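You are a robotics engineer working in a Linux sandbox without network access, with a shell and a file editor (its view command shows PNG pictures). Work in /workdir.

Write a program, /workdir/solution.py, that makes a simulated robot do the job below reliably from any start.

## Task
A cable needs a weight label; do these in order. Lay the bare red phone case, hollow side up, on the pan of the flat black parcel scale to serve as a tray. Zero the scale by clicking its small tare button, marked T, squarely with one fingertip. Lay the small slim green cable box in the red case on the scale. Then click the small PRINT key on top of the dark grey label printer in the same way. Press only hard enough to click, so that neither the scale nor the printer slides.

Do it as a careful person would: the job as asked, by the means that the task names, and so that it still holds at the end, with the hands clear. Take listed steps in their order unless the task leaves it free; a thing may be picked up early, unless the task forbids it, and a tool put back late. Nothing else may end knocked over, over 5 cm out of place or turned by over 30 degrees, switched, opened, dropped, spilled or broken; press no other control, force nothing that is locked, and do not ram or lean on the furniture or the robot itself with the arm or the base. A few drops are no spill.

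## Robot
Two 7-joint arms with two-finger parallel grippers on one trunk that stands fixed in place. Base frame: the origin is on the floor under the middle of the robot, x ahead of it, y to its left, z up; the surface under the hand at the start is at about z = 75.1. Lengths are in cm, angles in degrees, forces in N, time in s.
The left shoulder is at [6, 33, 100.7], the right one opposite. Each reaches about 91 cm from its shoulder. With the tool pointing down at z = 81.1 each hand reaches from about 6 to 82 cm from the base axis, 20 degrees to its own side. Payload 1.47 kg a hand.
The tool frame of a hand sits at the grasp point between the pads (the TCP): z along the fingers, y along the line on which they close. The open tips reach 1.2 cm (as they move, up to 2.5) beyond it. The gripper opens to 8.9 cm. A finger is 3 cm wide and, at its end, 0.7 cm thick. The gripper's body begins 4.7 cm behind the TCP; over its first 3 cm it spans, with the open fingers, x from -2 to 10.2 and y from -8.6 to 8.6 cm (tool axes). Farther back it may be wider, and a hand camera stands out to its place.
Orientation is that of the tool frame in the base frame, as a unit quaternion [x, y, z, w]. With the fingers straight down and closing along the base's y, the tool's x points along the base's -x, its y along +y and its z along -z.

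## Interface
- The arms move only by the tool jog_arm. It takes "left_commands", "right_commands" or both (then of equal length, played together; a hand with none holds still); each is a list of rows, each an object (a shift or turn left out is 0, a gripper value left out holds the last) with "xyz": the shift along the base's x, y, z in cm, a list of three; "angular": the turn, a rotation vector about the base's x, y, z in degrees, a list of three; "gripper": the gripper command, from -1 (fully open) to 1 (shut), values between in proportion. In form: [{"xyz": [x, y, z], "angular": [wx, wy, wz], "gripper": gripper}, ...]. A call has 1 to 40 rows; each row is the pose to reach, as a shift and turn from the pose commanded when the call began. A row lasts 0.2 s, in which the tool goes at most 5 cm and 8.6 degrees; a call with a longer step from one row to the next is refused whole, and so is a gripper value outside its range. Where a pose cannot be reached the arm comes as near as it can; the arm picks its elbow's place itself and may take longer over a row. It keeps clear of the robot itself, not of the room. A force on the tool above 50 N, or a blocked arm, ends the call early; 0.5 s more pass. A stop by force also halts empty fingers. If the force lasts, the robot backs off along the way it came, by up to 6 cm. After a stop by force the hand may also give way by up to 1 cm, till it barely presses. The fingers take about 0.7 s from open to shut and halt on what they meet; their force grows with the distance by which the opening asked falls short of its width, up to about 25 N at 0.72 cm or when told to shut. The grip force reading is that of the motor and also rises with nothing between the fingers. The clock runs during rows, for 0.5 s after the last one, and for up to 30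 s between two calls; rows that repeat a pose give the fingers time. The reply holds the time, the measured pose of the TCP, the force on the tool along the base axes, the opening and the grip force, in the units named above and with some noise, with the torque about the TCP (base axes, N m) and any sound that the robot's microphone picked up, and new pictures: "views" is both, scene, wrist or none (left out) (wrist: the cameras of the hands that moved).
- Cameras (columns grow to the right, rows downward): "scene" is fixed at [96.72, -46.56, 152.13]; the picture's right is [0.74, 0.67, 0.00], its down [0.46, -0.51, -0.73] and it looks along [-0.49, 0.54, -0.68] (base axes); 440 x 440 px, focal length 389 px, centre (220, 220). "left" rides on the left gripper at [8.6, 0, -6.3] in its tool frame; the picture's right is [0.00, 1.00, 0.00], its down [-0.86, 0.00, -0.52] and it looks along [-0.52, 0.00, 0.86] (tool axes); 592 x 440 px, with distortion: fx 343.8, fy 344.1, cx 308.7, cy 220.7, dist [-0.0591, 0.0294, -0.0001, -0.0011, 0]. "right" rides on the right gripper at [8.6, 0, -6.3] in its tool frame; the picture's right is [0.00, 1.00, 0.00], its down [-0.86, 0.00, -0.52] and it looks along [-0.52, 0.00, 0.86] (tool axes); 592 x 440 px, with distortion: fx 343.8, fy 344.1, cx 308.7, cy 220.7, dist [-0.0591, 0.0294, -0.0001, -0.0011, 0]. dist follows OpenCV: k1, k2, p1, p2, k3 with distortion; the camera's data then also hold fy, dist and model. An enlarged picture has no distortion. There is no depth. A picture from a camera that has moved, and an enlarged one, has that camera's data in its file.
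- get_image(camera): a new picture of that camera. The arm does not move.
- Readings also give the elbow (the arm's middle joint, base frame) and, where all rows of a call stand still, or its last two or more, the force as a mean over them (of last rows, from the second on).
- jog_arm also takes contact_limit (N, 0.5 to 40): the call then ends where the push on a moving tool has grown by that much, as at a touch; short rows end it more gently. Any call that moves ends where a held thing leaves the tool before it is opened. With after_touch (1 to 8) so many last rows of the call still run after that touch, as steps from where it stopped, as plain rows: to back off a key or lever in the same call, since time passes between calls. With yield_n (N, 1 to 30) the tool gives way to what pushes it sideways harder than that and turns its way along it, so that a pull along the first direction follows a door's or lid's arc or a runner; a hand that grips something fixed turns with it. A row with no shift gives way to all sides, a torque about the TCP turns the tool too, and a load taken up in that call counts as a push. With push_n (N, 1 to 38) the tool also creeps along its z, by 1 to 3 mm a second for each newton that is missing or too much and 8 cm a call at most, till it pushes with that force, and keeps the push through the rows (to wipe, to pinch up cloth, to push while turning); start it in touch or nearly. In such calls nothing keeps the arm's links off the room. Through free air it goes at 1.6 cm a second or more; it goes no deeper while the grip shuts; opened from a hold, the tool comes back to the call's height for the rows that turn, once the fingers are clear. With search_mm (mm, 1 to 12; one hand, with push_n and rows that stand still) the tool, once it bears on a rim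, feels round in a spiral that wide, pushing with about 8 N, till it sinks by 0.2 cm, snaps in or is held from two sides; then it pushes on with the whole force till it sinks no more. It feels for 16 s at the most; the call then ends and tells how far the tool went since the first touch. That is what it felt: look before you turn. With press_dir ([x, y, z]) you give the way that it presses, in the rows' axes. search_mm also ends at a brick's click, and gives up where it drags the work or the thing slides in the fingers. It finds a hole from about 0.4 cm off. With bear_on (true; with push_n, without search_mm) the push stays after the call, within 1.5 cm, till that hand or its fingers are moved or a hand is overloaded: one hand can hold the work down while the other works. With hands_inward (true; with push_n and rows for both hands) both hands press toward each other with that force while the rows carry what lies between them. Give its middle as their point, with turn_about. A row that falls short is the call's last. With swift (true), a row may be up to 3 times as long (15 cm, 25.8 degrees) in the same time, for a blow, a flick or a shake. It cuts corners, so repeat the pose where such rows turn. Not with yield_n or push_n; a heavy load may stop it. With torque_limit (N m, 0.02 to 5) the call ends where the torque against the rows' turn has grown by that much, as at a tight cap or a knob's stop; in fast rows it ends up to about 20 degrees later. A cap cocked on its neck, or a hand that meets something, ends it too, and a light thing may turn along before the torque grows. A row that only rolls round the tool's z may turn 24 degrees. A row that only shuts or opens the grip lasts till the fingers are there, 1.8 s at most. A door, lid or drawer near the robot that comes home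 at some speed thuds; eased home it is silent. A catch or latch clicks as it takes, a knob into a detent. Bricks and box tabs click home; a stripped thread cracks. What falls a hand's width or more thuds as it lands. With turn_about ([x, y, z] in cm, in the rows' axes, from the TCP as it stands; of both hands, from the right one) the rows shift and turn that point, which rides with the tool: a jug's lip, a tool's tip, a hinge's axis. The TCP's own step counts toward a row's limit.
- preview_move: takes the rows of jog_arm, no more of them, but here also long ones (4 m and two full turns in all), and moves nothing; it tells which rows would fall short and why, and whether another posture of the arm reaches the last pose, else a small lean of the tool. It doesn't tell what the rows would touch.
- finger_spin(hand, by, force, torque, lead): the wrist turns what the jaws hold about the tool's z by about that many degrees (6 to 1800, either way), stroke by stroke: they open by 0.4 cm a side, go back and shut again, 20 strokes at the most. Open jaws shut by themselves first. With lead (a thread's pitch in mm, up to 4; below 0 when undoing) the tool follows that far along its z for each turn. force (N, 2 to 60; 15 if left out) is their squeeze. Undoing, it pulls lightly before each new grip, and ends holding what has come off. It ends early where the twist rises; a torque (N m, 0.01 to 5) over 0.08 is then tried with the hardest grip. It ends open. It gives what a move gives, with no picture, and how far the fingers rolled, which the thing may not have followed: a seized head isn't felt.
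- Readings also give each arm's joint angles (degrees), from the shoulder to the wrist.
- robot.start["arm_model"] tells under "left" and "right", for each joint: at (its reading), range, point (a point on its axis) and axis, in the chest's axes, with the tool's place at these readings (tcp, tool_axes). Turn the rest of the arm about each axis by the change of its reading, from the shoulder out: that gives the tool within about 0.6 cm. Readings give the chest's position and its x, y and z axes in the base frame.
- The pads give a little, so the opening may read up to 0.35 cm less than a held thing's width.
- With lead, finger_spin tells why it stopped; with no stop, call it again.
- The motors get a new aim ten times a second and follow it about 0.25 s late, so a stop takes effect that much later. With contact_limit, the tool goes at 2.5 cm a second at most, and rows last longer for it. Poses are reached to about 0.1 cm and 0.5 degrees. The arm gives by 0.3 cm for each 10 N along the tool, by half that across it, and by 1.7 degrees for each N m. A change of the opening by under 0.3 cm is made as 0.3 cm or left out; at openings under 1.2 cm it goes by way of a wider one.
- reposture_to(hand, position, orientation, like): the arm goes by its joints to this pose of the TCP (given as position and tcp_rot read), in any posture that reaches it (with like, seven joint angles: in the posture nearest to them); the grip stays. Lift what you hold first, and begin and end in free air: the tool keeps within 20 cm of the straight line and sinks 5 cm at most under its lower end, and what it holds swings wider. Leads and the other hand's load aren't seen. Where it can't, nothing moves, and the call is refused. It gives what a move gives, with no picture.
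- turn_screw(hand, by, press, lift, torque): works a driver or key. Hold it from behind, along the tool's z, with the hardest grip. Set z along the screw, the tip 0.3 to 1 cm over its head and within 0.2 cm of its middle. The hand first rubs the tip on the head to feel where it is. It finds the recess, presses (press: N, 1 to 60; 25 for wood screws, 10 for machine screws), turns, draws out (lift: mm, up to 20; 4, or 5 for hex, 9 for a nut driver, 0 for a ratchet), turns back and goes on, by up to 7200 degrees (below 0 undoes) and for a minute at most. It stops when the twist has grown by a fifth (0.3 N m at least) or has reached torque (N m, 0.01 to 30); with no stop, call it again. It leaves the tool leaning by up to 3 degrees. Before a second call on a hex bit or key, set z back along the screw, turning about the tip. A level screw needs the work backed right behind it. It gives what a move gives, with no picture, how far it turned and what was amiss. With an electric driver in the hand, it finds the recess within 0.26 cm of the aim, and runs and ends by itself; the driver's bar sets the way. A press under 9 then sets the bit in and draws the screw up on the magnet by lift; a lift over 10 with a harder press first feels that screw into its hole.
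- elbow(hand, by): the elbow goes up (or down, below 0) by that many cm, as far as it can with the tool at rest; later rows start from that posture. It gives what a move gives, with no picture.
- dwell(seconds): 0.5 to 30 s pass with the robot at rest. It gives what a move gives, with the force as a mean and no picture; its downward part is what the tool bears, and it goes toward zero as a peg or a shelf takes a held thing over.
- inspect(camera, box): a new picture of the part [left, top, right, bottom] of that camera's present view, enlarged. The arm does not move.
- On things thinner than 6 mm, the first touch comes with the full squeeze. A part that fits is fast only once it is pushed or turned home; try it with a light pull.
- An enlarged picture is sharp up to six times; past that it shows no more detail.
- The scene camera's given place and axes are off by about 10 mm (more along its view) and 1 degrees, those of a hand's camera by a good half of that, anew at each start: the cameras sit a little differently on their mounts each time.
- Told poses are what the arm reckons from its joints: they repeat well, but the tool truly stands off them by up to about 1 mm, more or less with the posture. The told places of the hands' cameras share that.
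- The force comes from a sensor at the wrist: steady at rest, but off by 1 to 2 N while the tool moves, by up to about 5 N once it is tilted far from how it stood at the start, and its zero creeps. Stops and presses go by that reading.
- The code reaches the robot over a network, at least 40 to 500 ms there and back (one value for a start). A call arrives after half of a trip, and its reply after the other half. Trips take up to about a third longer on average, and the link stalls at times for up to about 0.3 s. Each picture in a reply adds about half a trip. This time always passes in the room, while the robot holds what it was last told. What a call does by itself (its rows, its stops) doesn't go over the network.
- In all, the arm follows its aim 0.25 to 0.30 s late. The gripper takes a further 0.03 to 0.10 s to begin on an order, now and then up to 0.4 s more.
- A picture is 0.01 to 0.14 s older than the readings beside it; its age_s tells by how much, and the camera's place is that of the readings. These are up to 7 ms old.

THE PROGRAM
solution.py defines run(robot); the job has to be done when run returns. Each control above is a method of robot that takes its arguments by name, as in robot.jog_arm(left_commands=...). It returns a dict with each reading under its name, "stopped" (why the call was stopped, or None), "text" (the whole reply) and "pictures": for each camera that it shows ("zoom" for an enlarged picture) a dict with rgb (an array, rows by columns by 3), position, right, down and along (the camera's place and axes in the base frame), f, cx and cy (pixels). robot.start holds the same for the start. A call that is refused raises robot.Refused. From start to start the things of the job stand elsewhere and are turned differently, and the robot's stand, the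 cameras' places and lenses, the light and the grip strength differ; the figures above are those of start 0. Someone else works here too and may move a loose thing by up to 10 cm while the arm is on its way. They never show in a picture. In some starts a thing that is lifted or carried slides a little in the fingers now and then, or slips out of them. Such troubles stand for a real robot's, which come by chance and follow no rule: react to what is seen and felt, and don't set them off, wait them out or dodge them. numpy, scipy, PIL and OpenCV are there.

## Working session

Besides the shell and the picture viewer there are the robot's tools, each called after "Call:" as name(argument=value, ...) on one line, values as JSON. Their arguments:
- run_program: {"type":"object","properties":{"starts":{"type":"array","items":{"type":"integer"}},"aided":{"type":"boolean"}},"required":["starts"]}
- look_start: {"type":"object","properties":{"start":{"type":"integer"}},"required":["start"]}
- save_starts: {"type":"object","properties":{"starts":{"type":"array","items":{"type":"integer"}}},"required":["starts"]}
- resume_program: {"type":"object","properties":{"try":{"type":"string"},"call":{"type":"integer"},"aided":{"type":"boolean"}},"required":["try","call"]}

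Start 0 reads:
t: 0.0
left_position: [42.12, 19.17, 107.4]
left_tcp_rot: [0.0, 1.0, 0.0, 0.0]
left_wrist_force: [0.0, 0.0, 0.0]
left_wrist_torque: [0.0, 0.0, 0.0]
left_gripper_width: 8.88
left_gripper_force: 0.0
left_joint angles: [72.4, -25.3, -41.0, 117.0, -16.4, 83.0, -143.7]
left_elbow: [6.59, 42.6, 128.91]
right_position: [42.87, -17.3, 102.75]
right_tcp_rot: [-0.001, 1.0, 0.0, 0.0]
right_wrist_force: [0.0, 0.0, 0.0]
right_wrist_torque: [0.0, 0.0, 0.0]
right_gripper_width: 8.88
right_gripper_force: 0.1
right_joint angles: [66.2, -19.5, -37.5, 122.2, -12.2, 73.8, -146.3]
right_elbow: [6.62, -39.68, 129.71]
chest position: [-0.0, -0.0, 100.69]
chest axes: [[1.0, 0.0001, 0.0], [-0.0001, 1.0, 0.0], [0.0, 0.0, 1.0]]
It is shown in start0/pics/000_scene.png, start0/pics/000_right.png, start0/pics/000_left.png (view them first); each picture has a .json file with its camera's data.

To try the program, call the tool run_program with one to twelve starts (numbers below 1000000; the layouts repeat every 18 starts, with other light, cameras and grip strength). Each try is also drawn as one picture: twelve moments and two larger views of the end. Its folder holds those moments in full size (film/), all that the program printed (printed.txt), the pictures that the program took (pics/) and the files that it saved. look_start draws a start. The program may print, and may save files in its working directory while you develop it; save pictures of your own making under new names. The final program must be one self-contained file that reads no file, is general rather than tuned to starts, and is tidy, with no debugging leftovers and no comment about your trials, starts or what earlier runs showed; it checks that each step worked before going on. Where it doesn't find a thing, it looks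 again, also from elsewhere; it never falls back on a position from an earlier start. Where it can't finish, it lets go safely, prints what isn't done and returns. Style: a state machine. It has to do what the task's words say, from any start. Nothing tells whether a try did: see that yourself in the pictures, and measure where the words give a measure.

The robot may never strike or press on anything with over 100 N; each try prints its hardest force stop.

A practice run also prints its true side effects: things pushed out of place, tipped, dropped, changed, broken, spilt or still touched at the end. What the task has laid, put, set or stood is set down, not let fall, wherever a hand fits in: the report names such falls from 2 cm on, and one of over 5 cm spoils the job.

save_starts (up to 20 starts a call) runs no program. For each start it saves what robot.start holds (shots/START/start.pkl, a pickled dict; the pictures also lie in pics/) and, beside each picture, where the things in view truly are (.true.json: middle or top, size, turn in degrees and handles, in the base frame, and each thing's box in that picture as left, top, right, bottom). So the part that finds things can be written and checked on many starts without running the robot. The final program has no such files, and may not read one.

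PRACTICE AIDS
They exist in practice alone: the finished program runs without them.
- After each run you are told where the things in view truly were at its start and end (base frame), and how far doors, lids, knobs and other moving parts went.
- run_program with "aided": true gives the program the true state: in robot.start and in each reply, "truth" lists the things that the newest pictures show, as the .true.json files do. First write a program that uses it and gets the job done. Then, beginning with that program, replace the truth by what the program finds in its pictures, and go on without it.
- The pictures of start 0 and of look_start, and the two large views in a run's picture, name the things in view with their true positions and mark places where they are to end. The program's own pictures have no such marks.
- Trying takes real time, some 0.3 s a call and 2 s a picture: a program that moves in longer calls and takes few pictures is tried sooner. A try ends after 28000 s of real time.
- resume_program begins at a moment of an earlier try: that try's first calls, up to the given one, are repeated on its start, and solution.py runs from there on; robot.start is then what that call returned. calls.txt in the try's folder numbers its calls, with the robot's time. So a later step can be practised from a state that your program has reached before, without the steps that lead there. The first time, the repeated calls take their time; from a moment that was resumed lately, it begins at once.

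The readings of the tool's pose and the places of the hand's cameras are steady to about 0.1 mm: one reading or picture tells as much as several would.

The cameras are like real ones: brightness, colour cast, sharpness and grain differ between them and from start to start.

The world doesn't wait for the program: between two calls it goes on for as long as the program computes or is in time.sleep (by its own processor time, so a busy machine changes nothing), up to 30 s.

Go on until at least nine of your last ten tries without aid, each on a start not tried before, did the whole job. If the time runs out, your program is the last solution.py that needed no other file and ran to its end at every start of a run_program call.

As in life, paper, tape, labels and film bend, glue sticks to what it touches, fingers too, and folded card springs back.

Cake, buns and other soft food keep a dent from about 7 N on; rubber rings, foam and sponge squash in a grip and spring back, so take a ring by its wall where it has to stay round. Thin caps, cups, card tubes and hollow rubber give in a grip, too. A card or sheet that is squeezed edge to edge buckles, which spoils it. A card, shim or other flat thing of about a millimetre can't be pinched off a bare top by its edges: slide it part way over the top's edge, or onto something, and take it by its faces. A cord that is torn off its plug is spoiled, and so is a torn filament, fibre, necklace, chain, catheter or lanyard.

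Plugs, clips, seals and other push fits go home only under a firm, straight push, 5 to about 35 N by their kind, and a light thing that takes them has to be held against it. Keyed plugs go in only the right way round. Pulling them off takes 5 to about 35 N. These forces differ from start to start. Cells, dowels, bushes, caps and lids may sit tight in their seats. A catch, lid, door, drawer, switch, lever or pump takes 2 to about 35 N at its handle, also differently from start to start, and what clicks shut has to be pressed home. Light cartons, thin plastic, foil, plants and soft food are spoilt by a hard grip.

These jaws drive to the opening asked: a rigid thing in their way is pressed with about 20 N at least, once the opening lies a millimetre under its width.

```bash
cd /workdir; ls -laR . | head -50; cat start0/pics/*.json; nproc; free -g; python3 -c "import cv2,scipy,numpy;print(cv2.__version__,scipy.__version__,numpy.__version__)"; pip list 2>/dev/null
```

```text
.:
total 16
drwxr-xr-x  4 agent agent 4096 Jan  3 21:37 .
drwxr-xr-x 22 root  root  4096 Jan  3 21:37 ..
drwxr-xr-x  2 agent agent 4096 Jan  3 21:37 pics
drwxr-xr-x  3 agent agent 4096 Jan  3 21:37 start0

./pics:
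total 8
drwxr-xr-x 2 agent agent 4096 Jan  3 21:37 .
drwxr-xr-x 4 agent agent 4096 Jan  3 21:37 ..

./start0:
total 12
drwxr-xr-x 3 agent agent 4096 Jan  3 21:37 .
drwxr-xr-x 4 agent agent 4096 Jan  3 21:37 ..
drwxr-xr-x 2 agent agent 4096 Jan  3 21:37 pics

./start0/pics:
total 1044
drwxr-xr-x 2 agent agent   4096 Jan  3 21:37 .
drwxr-xr-x 3 agent agent   4096 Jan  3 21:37 ..
-rw-r--r-- 1 agent agent    273 Jan  1  1970 000_left.json
-rw-r--r-- 1 agent agent 379569 Jan  1  1970 000_left.png
-rw-r--r-- 1 agent agent    272 Jan  1  1970 000_right.json
-rw-r--r-- 1 agent agent 361395 Jan  1  1970 000_right.png
-rw-r--r-- 1 agent agent    193 Jan  1  1970 000_scene.json
-rw-r--r-- 1 agent agent 301467 Jan  1  1970 000_scene.png
{"position": [33.46, 19.08, 113.69], "right": [0.0008, 1.0, -0.0005], "down": [0.856, -0.0004, 0.5169], "along": [0.5169, -0.0007, -0.856], "f": 343.8, "cx": 308.7, "cy": 220.7, "fy": 344.1, "dist": [-0.0591, 0.0294, -0.0001, -0.0011, 0], "model": "radial", "age_s": 0.046}{"position": [34.27, -17.38, 109.08], "right": [-0.0009, 1.0, 0.0001], "down": [0.8566, 0.0007, 0.516], "along": [0.516, 0.0005, -0.8566], "f": 343.8, "cx": 308.7, "cy": 220.7, "fy": 344.1, "dist": [-0.0591, 0.0294, -0.0001, -0.0011, 0], "model": "radial", "age_s": 0.042}{"position": [96.72, -46.56, 152.13], "right": [0.7415, 0.671, 0.0], "down": [0.459, -0.5072, -0.7294], "along": [-0.4894, 0.5409, -0.684], "f": 389.1, "cx": 220.0, "cy": 220.0, "age_s": 0.106}2
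               total        used        free      shared  buff/cache   available
Mem:               3           0           3           0           0           3
Swap:              0           0           0
4.12.0 1.16.1 2.3.5
```

View /workdir/start0/pics/000_scene.png

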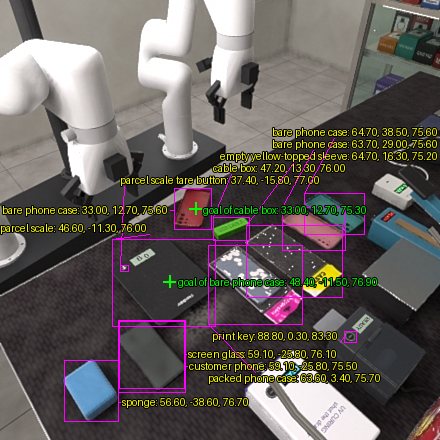

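View /workdir/start0/pics/000_right.png

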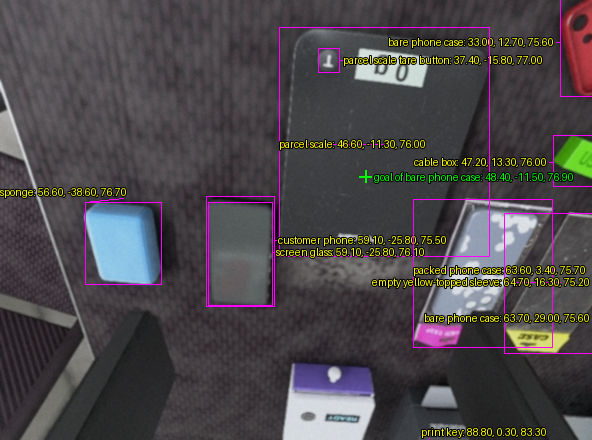

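View /workdir/start0/pics/000_left.png

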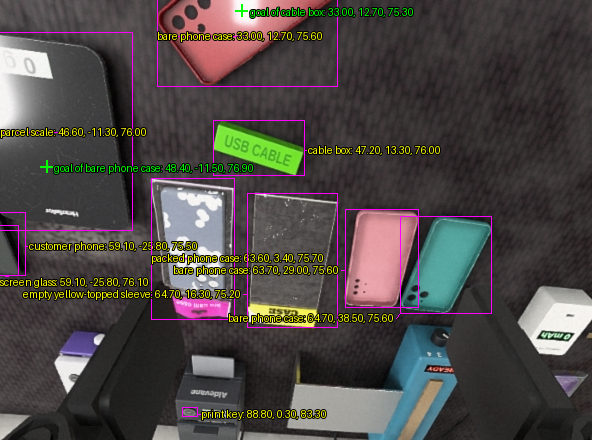

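Call:
save_starts(starts=[0,1,2,3,4,5,6,7,8,9,10,11,12,13,14,15,16,17])

```text
shots/0: start.pkl, pics/000_scene.true.json, pics/000_right.true.json, pics/000_left.true.json
shots/1: start.pkl, pics/000_scene.true.json, pics/000_right.true.json, pics/000_left.true.json
shots/2: start.pkl, pics/000_scene.true.json, pics/000_right.true.json, pics/000_left.true.json
shots/3: start.pkl, pics/000_scene.true.json, pics/000_right.true.json, pics/000_left.true.json
shots/4: start.pkl, pics/000_scene.true.json, pics/000_right.true.json, pics/000_left.true.json
shots/5: start.pkl, pics/000_scene.true.json, pics/000_right.true.json, pics/000_left.true.json
shots/6: start.pkl, pics/000_scene.true.json, pics/000_right.true.json, pics/000_left.true.json
shots/7: start.pkl, pics/000_scene.true.json, pics/000_right.true.json, pics/000_left.true.json
shots/8: start.pkl, pics/000_scene.true.json, pics/000_right.true.json, pics/000_left.true.json
shots/9: start.pkl, pics/000_scene.true.json, pics/000_right.true.json, pics/000_left.true.json
shots/10: start.pkl, pics/000_scene.true.json, pics/000_right.true.json, pics/000_left.true.json
shots/11: start.pkl, pics/000_scene.true.json, pics/000_right.true.json, pics/000_left.true.json
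shots/12: start.pkl, pics/000_scene.true.json, pics/000_right.true.json, pics/000_left.true.json
shots/13: start.pkl, pics/000_scene.true.json, pics/000_right.true.json, pics/000_left.true.json
shots/14: start.pkl, pics/000_scene.true.json, pics/000_right.true.json, pics/000_left.true.json
shots/15: start.pkl, pics/000_scene.true.json, pics/000_right.true.json, pics/000_left.true.json
shots/16: start.pkl, pics/000_scene.true.json, pics/000_right.true.json, pics/000_left.true.json
shots/17: start.pkl, pics/000_scene.true.json, pics/000_right.true.json, pics/000_left.true.json
```

```bash
cd /workdir; ls shots/0/pics; cat shots/0/pics/000_scene.true.json; echo; python3 -c "
import pickle
d=pickle.load(open('shots/0/start.pkl','rb'))
for k,v in d.items():
    if k!='pictures': print(k,':',v)
for k,v in d['pictures'].items():
    print(k,{a:b for a,b in v.items() if a!='rgb'}, v['rgb'].shape, v['rgb'].dtype)
"
```

```text
000_left.json
000_left.png
000_left.true.json
000_right.json
000_right.png
000_right.true.json
000_scene.json
000_scene.png
000_scene.true.json
{"time_s": 0.0, "things": [{"name": "bare phone case", "centre": [33.0, 12.7, 75.6], "size": [8.0, 16.4, 1.1], "yaw": -147.0, "tilt": 0, "foot_top_z": [75.1, 76.2], "box": [174, 188, 211, 229]}, {"name": "parcel scale pan", "top": [48.4, -11.5, 76.9], "size": [14.6, 14.0], "yaw": -96.0}, {"name": "parcel scale tare button", "centre": [37.4, -15.8, 77.0], "handles": [[37.4, -15.8, 77.1]], "moves": "slides", "axis": [0.0, 0.0, -1.0], "now": -0.0, "shut_open": [0.0, 0.2], "box": [120, 265, 128, 271]}, {"name": "cable box", "centre": [47.2, 13.3, 76.0], "size": [3.0, 9.8, 1.8], "yaw": -18.0, "tilt": 0, "foot_top_z": [75.1, 76.9], "box": [213, 217, 249, 240]}, {"name": "red phone case", "top": [33.0, 12.7, 75.3], "size":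 [7.6, 16.0], "yaw": -147.0}, {"name": "print key", "centre": [88.8, 0.3, 83.3], "handles": [[88.8, 0.3, 83.5]], "moves": "slides", "axis": [0.0, 0.0, -1.0], "now": -0.0, "shut_open": [0.0, 0.2], "box": [344, 331, 356, 342]}, {"name": "parcel scale", "centre": [46.6, -11.3, 76.0], "size": [17.0, 22.0, 1.8], "yaw": -96.0, "tilt": 0, "foot_top_z": [75.1, 76.9], "box": [112, 239, 215, 326]}, {"name": "screen glass", "centre": [59.1, -25.8, 76.1], "size": [6.9, 14.7, 0.0], "yaw": -96.0, "tilt": 0, "foot_top_z": [76.0, 76.1], "box": [119, 321, 184, 388]}, {"name": "customer phone", "centre": [59.1, -25.8, 75.5], "size": [7.3, 1.0, 15.2], "yaw": -96.0, "tilt": 90, "foot_top_z": [75.1, 76.0], "box": [118, 320, 185, 392]}, {"name": "sponge", "centre": [56.6, -38.6, 76.7], "corners": [[60.8, -42.0, 76.7], [61.4, -36.1, 76.7], [52.5, -35.1, 76.7], [51.9, -41.1, 76.7]], "top_z": 78.2, "box": [64, 360, 118, 421]}, {"name": "packed phone case", "centre": [63.6, 3.4, 75.7], "size": [10.2, 23.5, 1.2], "yaw": -96.0, "tilt": 0, "foot_top_z": [75.1, 76.3], "box": [208, 245, 302, 324]}, {"name": "empty yellow-topped sleeve", "centre": [64.7, 16.3, 75.2], "corners": [[76.7, 9.7, 75.1], [77.8, 20.2, 75.2], [54.5, 22.8, 75.2], [53.3, 12.3, 75.2]], "top_z": 75.4, "box": [246, 225, 342, 297]}, {"name": "bare phone case", "centre": [63.7, 29.0, 75.6], "size": [8.0, 16.4, 1.1], "yaw": -92.0, "tilt": 0, "foot_top_z": [75.1, 76.2], "box": [282, 207, 345, 250]}, {"name": "bare phone case", "centre": [64.7, 38.5, 75.6], "size": [8.0, 16.4, 1.1], "yaw": -98.0, "tilt": 0, "foot_top_z": [75.1, 76.2], "box": [304, 193, 364, 234]}]}
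stopped : None
text : t: 0.0
left_position: [42.12, 19.17, 107.4]
left_tcp_rot: [0.0, 1.0, 0.0, 0.0]
left_wrist_force: [0.0, 0.0, 0.0]
left_wrist_torque: [0.0, 0.0, 0.0]
left_gripper_width: 8.88
left_gripper_force: 0.0
left_joint angles: [72.4, -25.3, -41.0, 117.0, -16.4, 83.0, -143.7]
left_elbow: [6.59, 42.6, 128.91]
right_position: [42.87, -17.3, 102.75]
right_tcp_rot: [-0.001, 1.0, 0.0, 0.0]
right_wrist_force: [0.0, 0.0, 0.0]
right_wrist_torque: [0.0, 0.0, 0.0]
right_gripper_width: 8.88
right_gripper_force: 0.1
right_joint angles: [66.2, -19.5, -37.5, 122.2, -12.2, 73.8, -146.3]
right_elbow: [6.62, -39.68, 129.71]
chest position: [-0.0, -0.0, 100.69]
chest axes: [[1.0, 0.0001, 0.0], [-0.0001, 1.0, 0.0], [0.0, 0.0, 1.0]]
t : 0.0
left_position : [42.12, 19.17, 107.4]
left_tcp_rot : [0.0, 1.0, 0.0, 0.0]
left_wrist_force : [0.0, 0.0, 0.0]
left_wrist_torque : [0.0, 0.0, 0.0]
left_gripper_width : 8.88
left_gripper_force : 0.0
left_joint angles : [72.4, -25.3, -41.0, 117.0, -16.4, 83.0, -143.7]
left_elbow : [6.59, 42.6, 128.91]
right_position : [42.87, -17.3, 102.75]
right_tcp_rot : [-0.001, 1.0, 0.0, 0.0]
right_wrist_force : [0.0, 0.0, 0.0]
right_wrist_torque : [0.0, 0.0, 0.0]
right_gripper_width : 8.88
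right_gripper_force : 0.1
right_joint angles : [66.2, -19.5, -37.5, 122.2, -12.2, 73.8, -146.3]
right_elbow : [6.62, -39.68, 129.71]
chest position : [-0.0, -0.0, 100.69]
chest axes : [[1.0, 0.0001, 0.0], [-0.0001, 1.0, 0.0], [0.0, 0.0, 1.0]]
arm_model : {'left': {'at': [72.42, -25.35, -40.99, 116.97, -16.43, 82.97, -143.67], 'range': [[-175.0, 175.0], [-116.0, 118.0], [-175.0, 175.0], [-3.0, 181.0], [-175.0, 175.0], [-95.0, 178.0], [-175.0, 175.0]], 'point': [[6.0, 33.0, 0.0], [6.0, 33.0, 0.0], [2.21, 44.96, 26.48], [6.58, 42.58, 28.18], [35.99, 23.67, 31.38], [35.99, 23.67, 31.38], [42.12, 19.16, 21.68]], 'axis': [[0.0, 0.0, -1.0], [0.9533, 0.3021, 0.0], [0.1293, -0.4081, -0.9037], [0.5405, 0.7931, -0.2808], [-0.7995, 0.5881, 0.1219], [0.5925, 0.8056, 0.0], [-0.0004, 0.0003, 1.0]], 'slides': [False, False, False, False, False, False, False], 'tcp': [42.12, 19.16, 6.7], 'tool_axes': [[-1.0, 0.0, -0.0004], [0.0, 1.0, -0.0003], [0.0004, -0.0003, -1.0]]}, 'right': {'at': [66.18, -19.54, -37.45, 122.24, -12.2, 73.85, -146.3], 'range': [[-175.0, 175.0], [-116.0, 118.0], [-175.0, 175.0], [-3.0, 181.0], [-175.0, 175.0], [-95.0, 178.0], [-175.0, 175.0]], 'point': [[6.0, -33.0, 0.0], [6.0, -33.0, 0.0], [2.04, -41.96, 27.61], [6.55, -39.66, 29.01], [36.55, -21.55, 26.75], [36.55, -21.55, 26.75], [42.86, -17.32, 17.05]], 'axis': [[0.0, 0.0, 1.0], [-0.9148, 0.4039, 0.0], [-0.1351, -0.3059, 0.9424], [-0.4947, 0.8449, 0.2033], [0.7982, 0.5343, -0.2783], [-0.5562, 0.8311, 0.0004], [-0.0003, 0.0003, -1.0]], 'slides': [False, False, False, False, False, False, False], 'tcp': [42.86, -17.32, 2.07], 'tool_axes': [[-1.0, -0.0016, 0.0003], [-0.0016, 1.0, 0.0003], [-0.0003, 0.0003, -1.0]]}}
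scene {'position': array([ 96.72, -46.56, 152.13]), 'right': array([0.7415, 0.671 , 0.    ]), 'down': array([ 0.459 , -0.5072, -0.7294]), 'along': array([-0.4894,  0.5409, -0.684 ]), 'f': 389.1, 'cx': 220.0, 'cy': 220.0, 'age_s': 0.106} (440, 440, 3) uint8
right {'position': array([ 34.27, -17.38, 109.08]), 'right': array([-9.e-04,  1.e+00,  1.e-04]), 'down': array([8.566e-01, 7.000e-04, 5.160e-01]), 'along': array([ 5.160e-01,  5.000e-04, -8.566e-01]), 'f': 343.8, 'cx': 308.7, 'cy': 220.7, 'fy': 344.1, 'dist': array([-0.0591,  0.0294, -0.0001, -0.0011,  0.    ]), 'model': 'radial', 'age_s': 0.042} (440, 592, 3) uint8
left {'position': array([ 33.46,  19.08, 113.69]), 'right': array([ 8.e-04,  1.e+00, -5.e-04]), 'down': array([ 8.560e-01, -4.000e-04,  5.169e-01]), 'along': array([ 5.169e-01, -7.000e-04, -8.560e-01]), 'f': 343.8, 'cx': 308.7, 'cy': 220.7, 'fy': 344.1, 'dist': array([-0.0591,  0.0294, -0.0001, -0.0011,  0.    ]), 'model': 'radial', 'age_s': 0.046} (440, 592, 3) uint8
```

```bash
cd /workdir; mkdir -p dev; cat > dev/mont.py <<'E'
import pickle,cv2,numpy as np
for g in range(3):
    ims=[]
    for s in range(g*6,g*6+6):
        d=pickle.load(open(f'shots/{s}/start.pkl','rb'))
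        im=cv2.resize(d['pictures']['scene']['rgb'][...,::-1],None,fx=1.5,fy=1.5,interpolation=cv2.INTER_CUBIC).copy()
        cv2.putText(im,str(s),(10,30),0,1,(0,0,255),2)
        ims.append(im)
    cv2.imwrite(f'dev/scenes{g}.jpg',np.vstack([np.hstack(ims[:3]),np.hstack(ims[3:])]),[1,92])
E
python3 dev/mont.py
```

```text
(no output)
```

View /workdir/dev/scenes0.jpg

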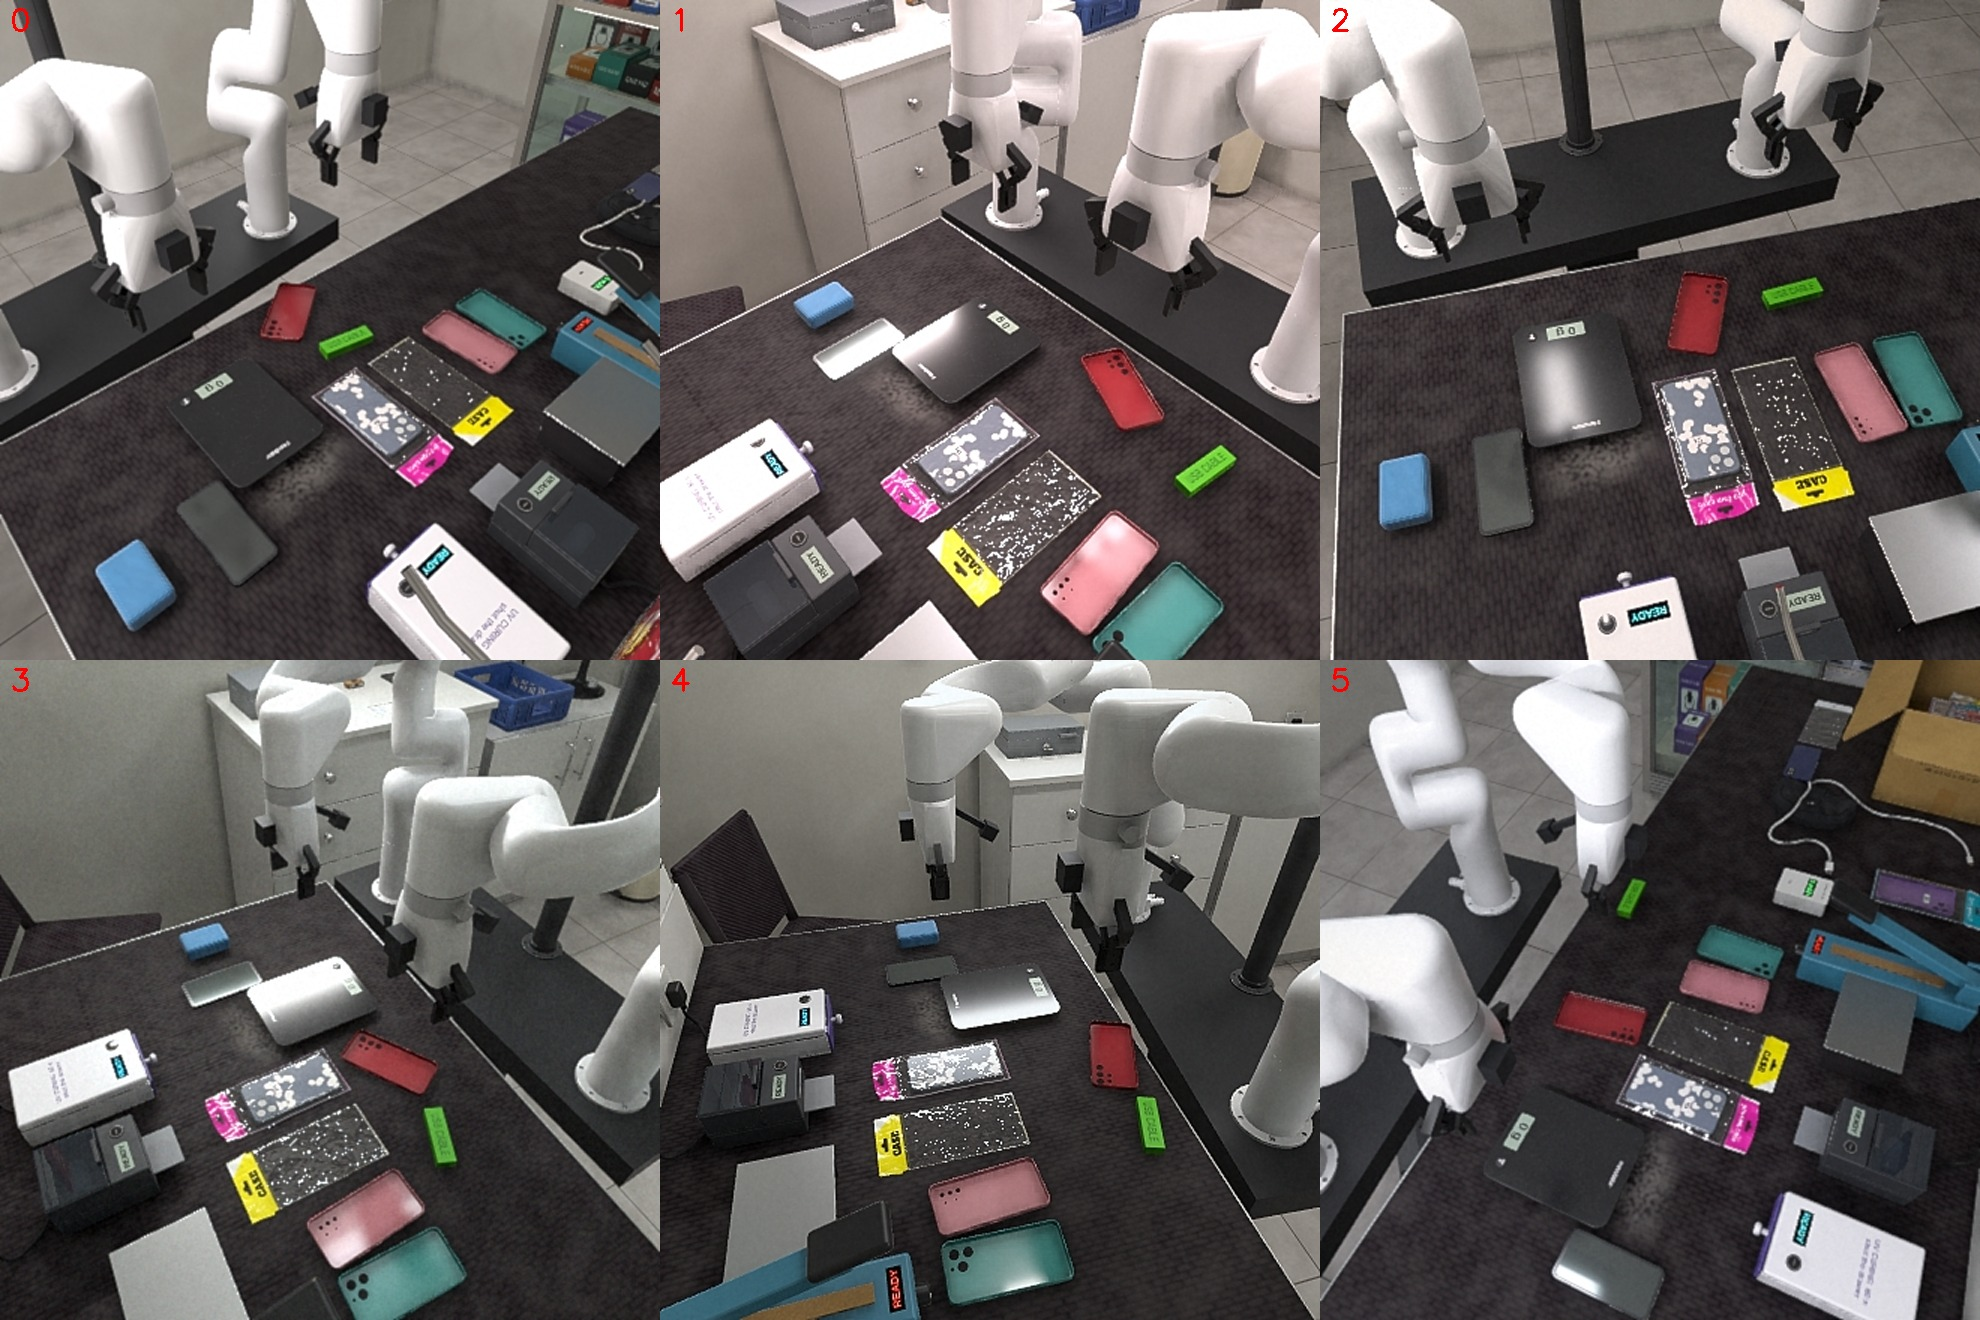

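View /workdir/dev/scenes1.jpg

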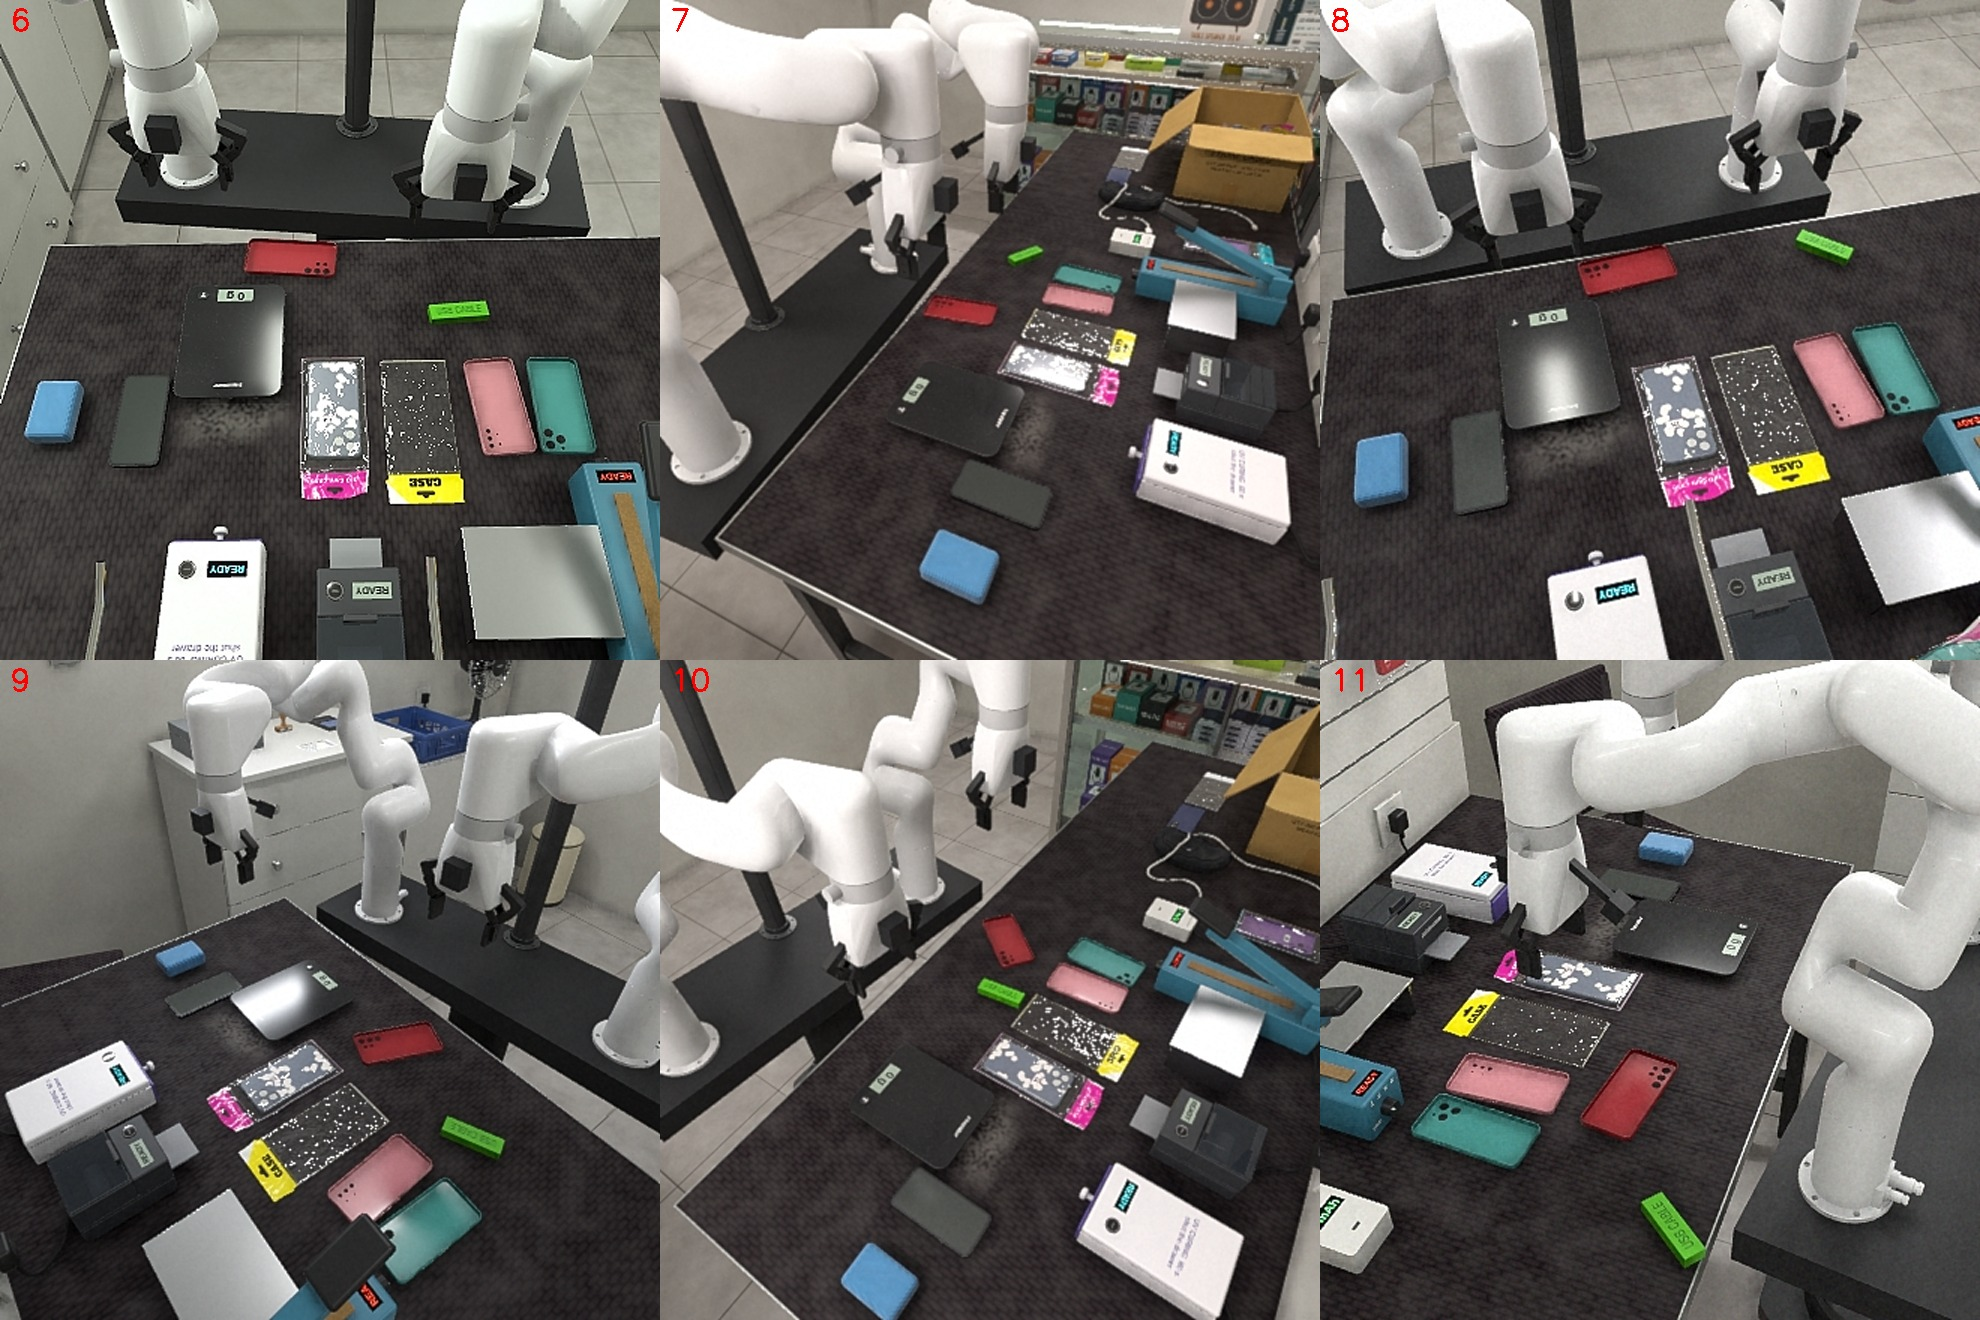

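View /workdir/dev/scenes2.jpg

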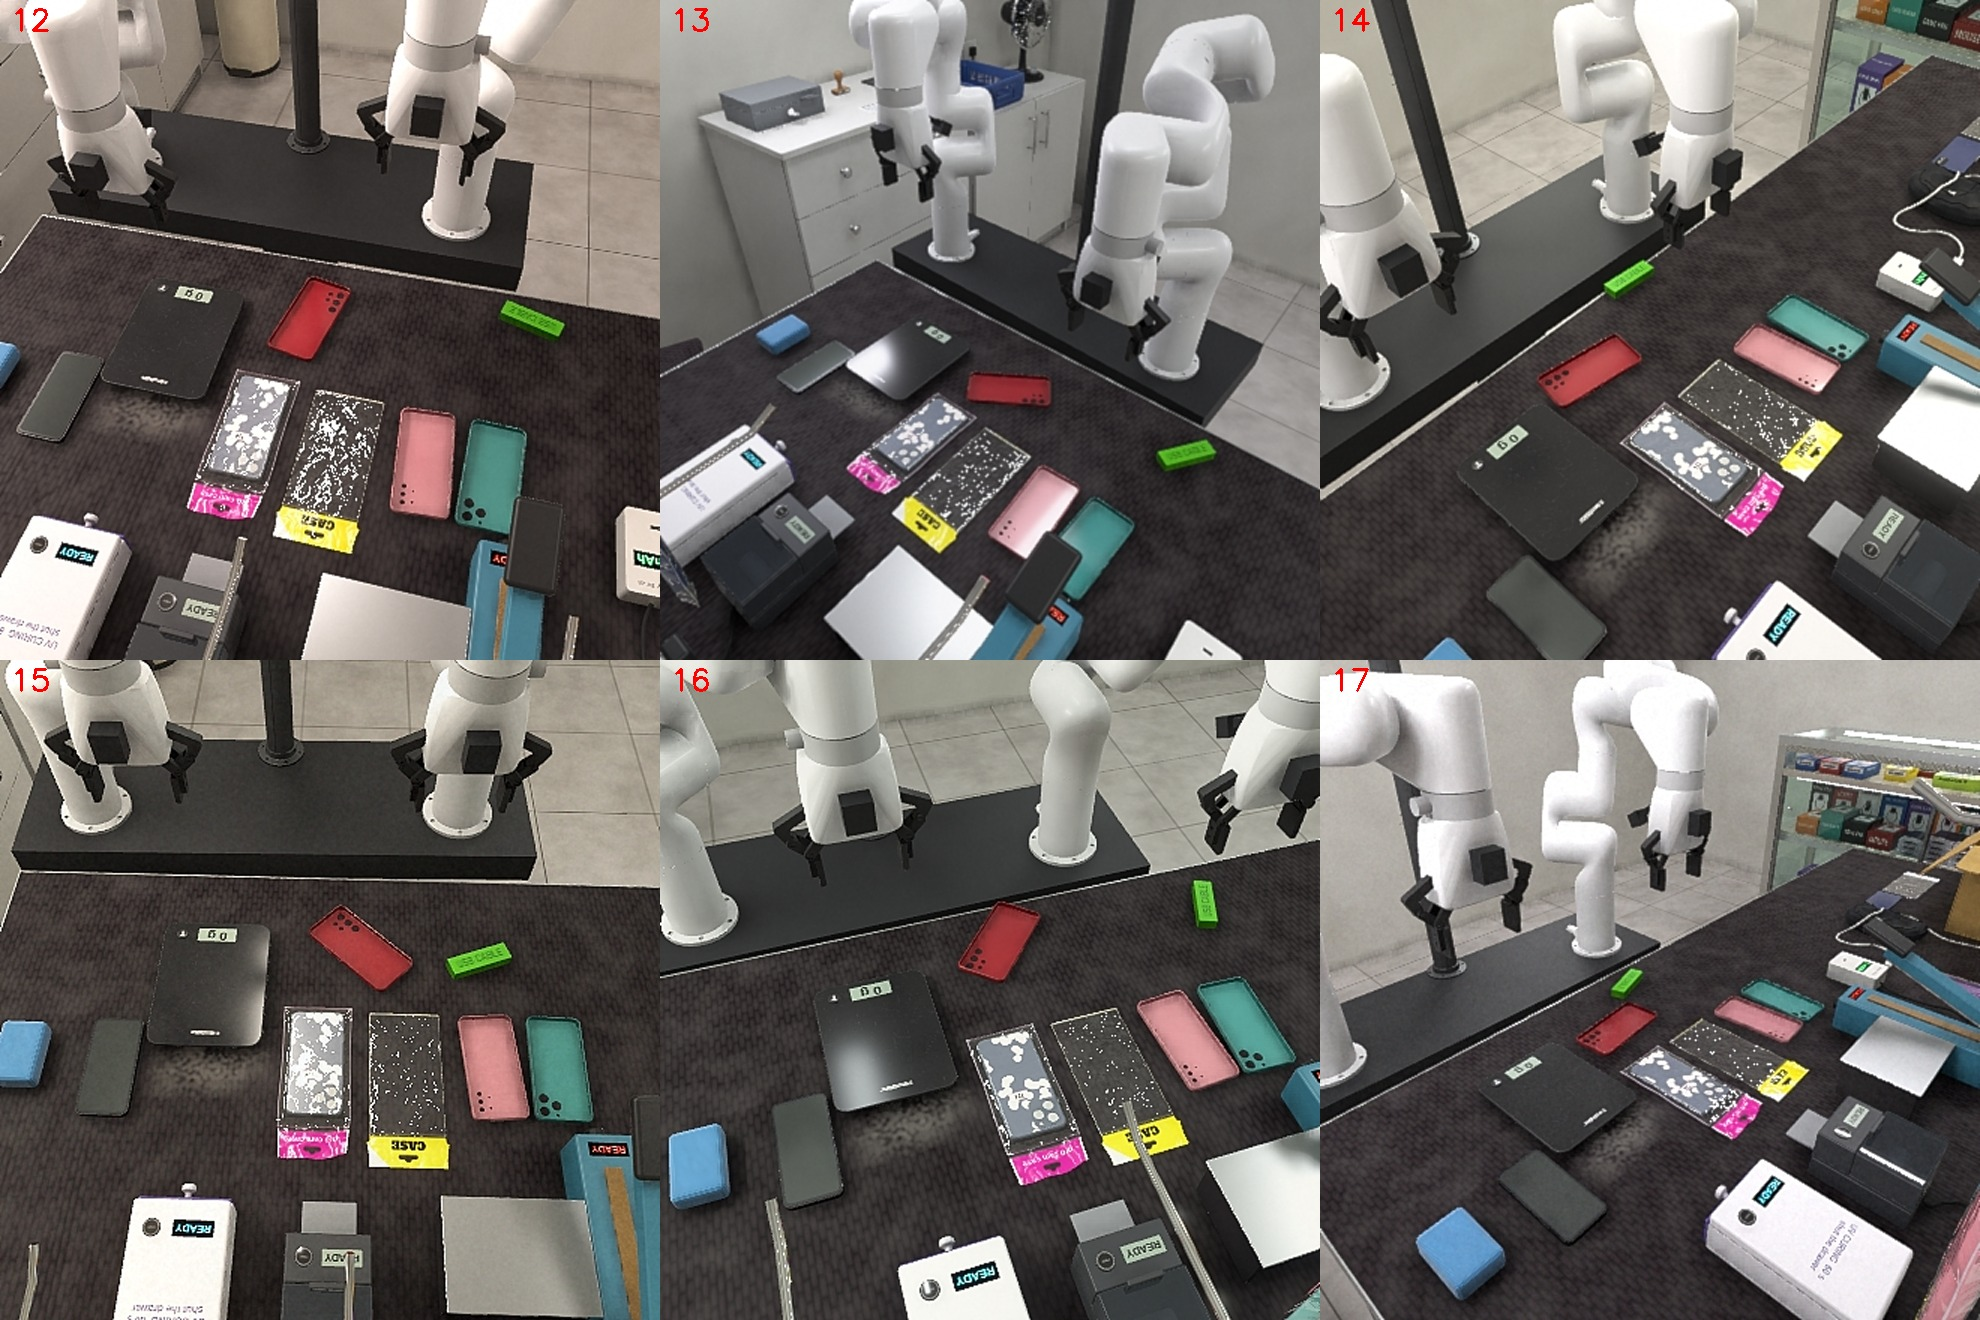

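```bash
cd /workdir; cat > dev/tab.py <<'E'
import pickle,json,numpy as np,sys
for s in range(18):
    d=pickle.load(open(f'shots/{s}/start.pkl','rb'))
    T={}
    for c in ['scene','left','right']:
        for t in json.load(open(f'shots/{s}/pics/000_{c}.true.json'))['things']:
            T.setdefault(t['name'],t)
    def f(n):
        t=T.get(n)
        if not t: return 'NONE'
        return f"{t.get('centre',t.get('top'))} {t.get('size','')} {t.get('yaw','')}"
    print(s,'L',d['left_position'],'R',d['right_position'],'chest',d['chest position'],'cam',d['pictures']['scene']['position'])
    print('   case',f('red phone case'),'| box',f('cable box'),'| key',f('print key'))
    print('   scale',f('parcel scale'),'| pan',f('parcel scale pan'),'| T',f('parcel scale tare button'))
E
python3 dev/tab.py
```

```text
0 L [42.12, 19.17, 107.4] R [42.87, -17.3, 102.75] chest [-0.0, -0.0, 100.69] cam [ 96.72 -46.56 152.13]
   case [33.0, 12.7, 75.3] [7.6, 16.0] -147.0 | box [47.2, 13.3, 76.0] [3.0, 9.8, 1.8] -18.0 | key [88.8, 0.3, 83.3]  
   scale [46.6, -11.3, 76.0] [17.0, 22.0, 1.8] -96.0 | pan [48.4, -11.5, 76.9] [14.6, 14.0] -96.0 | T [37.4, -15.8, 77.0]  
1 L [41.28, 20.92, 108.41] R [38.3, -8.33, 106.35] chest [0.0, -0.01, 100.7] cam [ 91.53  49.47 155.19]
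   case [29.4, 15.2, 74.3] [7.6, 16.0] 154.0 | box [33.4, 33.8, 75.0] [3.0, 9.8, 1.8] 81.0 | key [83.3, 5.8, 82.4]  
   scale [42.0, -9.0, 75.0] [17.0, 22.0, 1.8] -92.0 | pan [43.8, -9.1, 75.9] [14.6, 14.0] -92.0 | T [33.2, -14.2, 76.0]  
2 L [42.0, 19.4, 108.15] R [39.97, -23.34, 103.44] chest [0.0, -0.01, 100.7] cam [101.27 -20.94 163.91]
   case [40.0, 7.1, 75.0] [7.6, 16.0] 60.0 | box [41.6, 23.4, 75.7] [3.0, 9.8, 1.8] -1.0 | key [87.9, -3.2, 83.0]  
   scale [46.0, -15.8, 75.7] [17.0, 22.0, 1.8] -95.0 | pan [47.8, -16.0, 76.6] [14.6, 14.0] -95.0 | T [36.9, -20.6, 76.7]  
3 L [42.57, 18.18, 103.93] R [43.34, -16.23, 101.54] chest [0.01, 0.01, 100.72] cam [ 80.79  57.39 158.38]
   case [38.3, 9.6, 74.8] [7.6, 16.0] -151.0 | box [40.1, 26.3, 75.5] [3.0, 9.8, 1.8] -25.0 | key [84.5, 4.2, 82.8]  
   scale [43.1, -10.2, 75.5] [17.0, 22.0, 1.8] -92.0 | pan [44.9, -10.3, 76.4] [14.6, 14.0] -92.0 | T [34.3, -15.4, 76.5]  
4 L [38.36, 25.89, 108.65] R [55.76, -5.79, 102.22] chest [-0.01, 0.01, 100.71] cam [ 61.95  79.95 148.53]
   case [27.4, 15.9, 74.9] [7.6, 16.0] -16.0 | box [27.1, 32.1, 75.6] [3.0, 9.8, 1.8] -14.0 | key [84.5, 15.7, 82.9]  
   scale [45.1, -3.3, 75.6] [17.0, 22.0, 1.8] -86.0 | pan [46.9, -3.2, 76.5] [14.6, 14.0] -86.0 | T NONE
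5 L [43.09, 16.84, 104.49] R [41.51, -20.49, 104.84] chest [-0.01, -0.02, 100.7] cam [ 71.55 -42.92 168.73]
   case [42.3, 9.5, 76.0] [7.6, 16.0] -86.0 | box [37.0, 40.3, 76.7] [3.0, 9.8, 1.8] -180.0 | key [88.7, -3.4, 84.1]  
   scale [46.9, -16.6, 76.7] [17.0, 22.0, 1.8] -94.0 | pan [48.7, -16.7, 77.6] [14.6, 14.0] -94.0 | T [38.0, -21.5, 77.7]  
6 L [43.68, 15.28, 102.53] R [41.85, -19.75, 105.47] chest [0.0, -0.0, 100.69] cam [102.55   3.61 162.33]
   case [29.2, -9.5, 74.8] [7.6, 16.0] 1.0 | box [39.3, 20.4, 75.5] [3.0, 9.8, 1.8] 10.0 | key [86.8, 3.3, 82.8]  
   scale [48.0, -16.9, 75.5] [17.0, 22.0, 1.8] -84.0 | pan [49.8, -16.7, 76.4] [14.6, 14.0] -84.0 | T [40.0, -23.3, 76.5]  
7 L [40.81, 21.95, 103.16] R [38.12, -9.0, 107.04] chest [-0.0, 0.02, 100.7] cam [ 68.17 -63.07 144.97]
   case [32.5, 16.8, 75.4] [7.6, 16.0] 96.0 | box [40.2, 44.7, 76.1] [3.0, 9.8, 1.8] -36.0 | key [84.4, 3.2, 83.4]  
   scale [42.9, -10.7, 76.1] [17.0, 22.0, 1.8] -93.0 | pan [44.7, -10.8, 77.0] [14.6, 14.0] -93.0 | T [34.0, -15.7, 77.1]  
8 L [41.27, 21.02, 103.97] R [44.38, -12.93, 102.71] chest [0.01, -0.01, 100.71] cam [ 99.81 -14.5  158.53]
   case [26.0, 2.2, 74.6] [7.6, 16.0] -178.0 | box [30.6, 37.6, 75.3] [3.0, 9.8, 1.8] -46.0 | key [83.7, 0.6, 82.7]  
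   scale [42.3, -13.5, 75.3] [17.0, 22.0, 1.8] -93.0 | pan [44.1, -13.6, 76.2] [14.6, 14.0] -93.0 | T [33.4, -18.6, 76.3]  
9 L [38.06, 9.21, 106.47] R [50.22, -33.31, 103.65] chest [0.0, 0.01, 100.7] cam [100.15  43.65 152.8 ]
   case [39.7, 1.8, 74.9] [7.6, 16.0] -120.0 | box [47.3, 24.4, 75.6] [3.0, 9.8, 1.8] -162.0 | key [88.7, -10.1, 82.9]  
   scale [46.4, -21.5, 75.6] [17.0, 22.0, 1.8] -97.0 | pan [48.2, -21.7, 76.5] [14.6, 14.0] -97.0 | T NONE
10 L [38.31, 26.02, 112.0] R [45.2, -9.64, 105.38] chest [0.01, 0.0, 100.71] cam [ 89.91 -38.82 159.56]
   case [36.3, 31.8, 74.8] [7.6, 16.0] -123.0 | box [45.7, 17.7, 75.5] [3.0, 9.8, 1.8] -77.0 | key [89.9, 8.7, 82.9]  
   scale [51.2, -11.9, 75.5] [17.0, 22.0, 1.8] -84.0 | pan [53.0, -11.7, 76.4] [14.6, 14.0] -84.0 | T [43.3, -18.4, 76.5]  
11 L [44.39, 40.01, 104.53] R [50.7, 2.36, 104.01] chest [-0.0, -0.01, 100.72] cam [ -6.13 112.84 168.75]
   case [37.8, 33.0, 75.8] [7.6, 16.0] -179.0 | box [22.3, 51.3, 76.5] [3.0, 9.8, 1.8] -121.0 | key [85.3, 17.1, 83.8]  
   scale [46.7, -3.7, 76.5] [17.0, 22.0, 1.8] -83.0 | pan [48.5, -3.5, 77.4] [14.6, 14.0] -83.0 | T NONE
12 L [36.49, 28.46, 109.36] R [45.29, -9.49, 101.91] chest [-0.0, -0.0, 100.72] cam [105.42  34.44 163.97]
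   case [37.1, 12.9, 75.5] [7.6, 16.0] 79.0 | box [29.9, 48.1, 76.2] [3.0, 9.8, 1.8] 163.0 | key [87.0, 9.5, 83.6]  
   scale [46.3, -6.9, 76.2] [17.0, 22.0, 1.8] -90.0 | pan [48.1, -6.9, 77.1] [14.6, 14.0] -90.0 | T [37.8, -12.5, 77.2]  
13 L [41.86, 35.22, 104.45] R [37.69, -10.58, 111.25] chest [-0.01, -0.0, 100.7] cam [ 98.61  63.73 154.49]
   case [36.8, 14.2, 74.9] [7.6, 16.0] 37.0 | box [28.3, 48.1, 75.6] [3.0, 9.8, 1.8] 58.0 | key [84.1, 10.7, 83.0]  
   scale [44.1, -7.2, 75.6] [17.0, 22.0, 1.8] -88.0 | pan [45.9, -7.2, 76.5] [14.6, 14.0] -88.0 | T [35.8, -13.1, 76.6]  
14 L [45.67, 7.33, 103.77] R [38.43, -32.34, 108.51] chest [0.0, -0.0, 100.7] cam [ 93.01 -51.05 159.37]
   case [34.4, -5.3, 74.7] [7.6, 16.0] 172.0 | box [23.6, 15.0, 75.4] [3.0, 9.8, 1.8] -3.0 | key [85.4, -6.7, 82.7]  
   scale [45.0, -23.8, 75.4] [17.0, 22.0, 1.8] -89.0 | pan [46.8, -23.7, 76.3] [14.6, 14.0] -89.0 | T [36.6, -29.4, 76.4]  
15 L [39.12, 24.76, 109.39] R [36.95, -12.96, 108.27] chest [0.01, 0.01, 100.71] cam [100.07   9.61 167.72]
   case [36.6, 14.8, 74.4] [7.6, 16.0] 136.0 | box [39.1, 33.4, 75.1] [3.0, 9.8, 1.8] 20.0 | key [84.8, 7.3, 82.5]  
   scale [43.8, -8.2, 75.1] [17.0, 22.0, 1.8] -91.0 | pan [45.6, -8.2, 76.0] [14.6, 14.0] -91.0 | T [35.2, -13.5, 76.2]  
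16 L [49.15, 36.34, 108.39] R [38.39, -7.61, 106.22] chest [-0.01, -0.01, 100.72] cam [103.83 -13.24 160.41]
   case [28.0, 13.2, 75.8] [7.6, 16.0] -132.0 | box [30.6, 48.8, 76.5] [3.0, 9.8, 1.8] 67.0 | key [82.5, 6.5, 83.9]  
   scale [41.6, -9.1, 76.5] [17.0, 22.0, 1.8] -91.0 | pan [43.4, -9.2, 77.4] [14.6, 14.0] -91.0 | T [32.9, -14.5, 77.5]  
17 L [41.84, 19.86, 105.7] R [42.04, -19.38, 108.32] chest [0.0, -0.0, 100.7] cam [ 98.24 -51.12 137.81]
   case [37.7, 9.2, 76.1] [7.6, 16.0] -173.0 | box [27.7, 22.0, 76.8] [3.0, 9.8, 1.8] -161.0 | key [84.4, 5.5, 84.2]  
   scale [44.0, -11.4, 76.8] [17.0, 22.0, 1.8] -89.0 | pan [45.8, -11.4, 77.7] [14.6, 14.0] -89.0 | T [35.5, -17.1, 77.8]  
```

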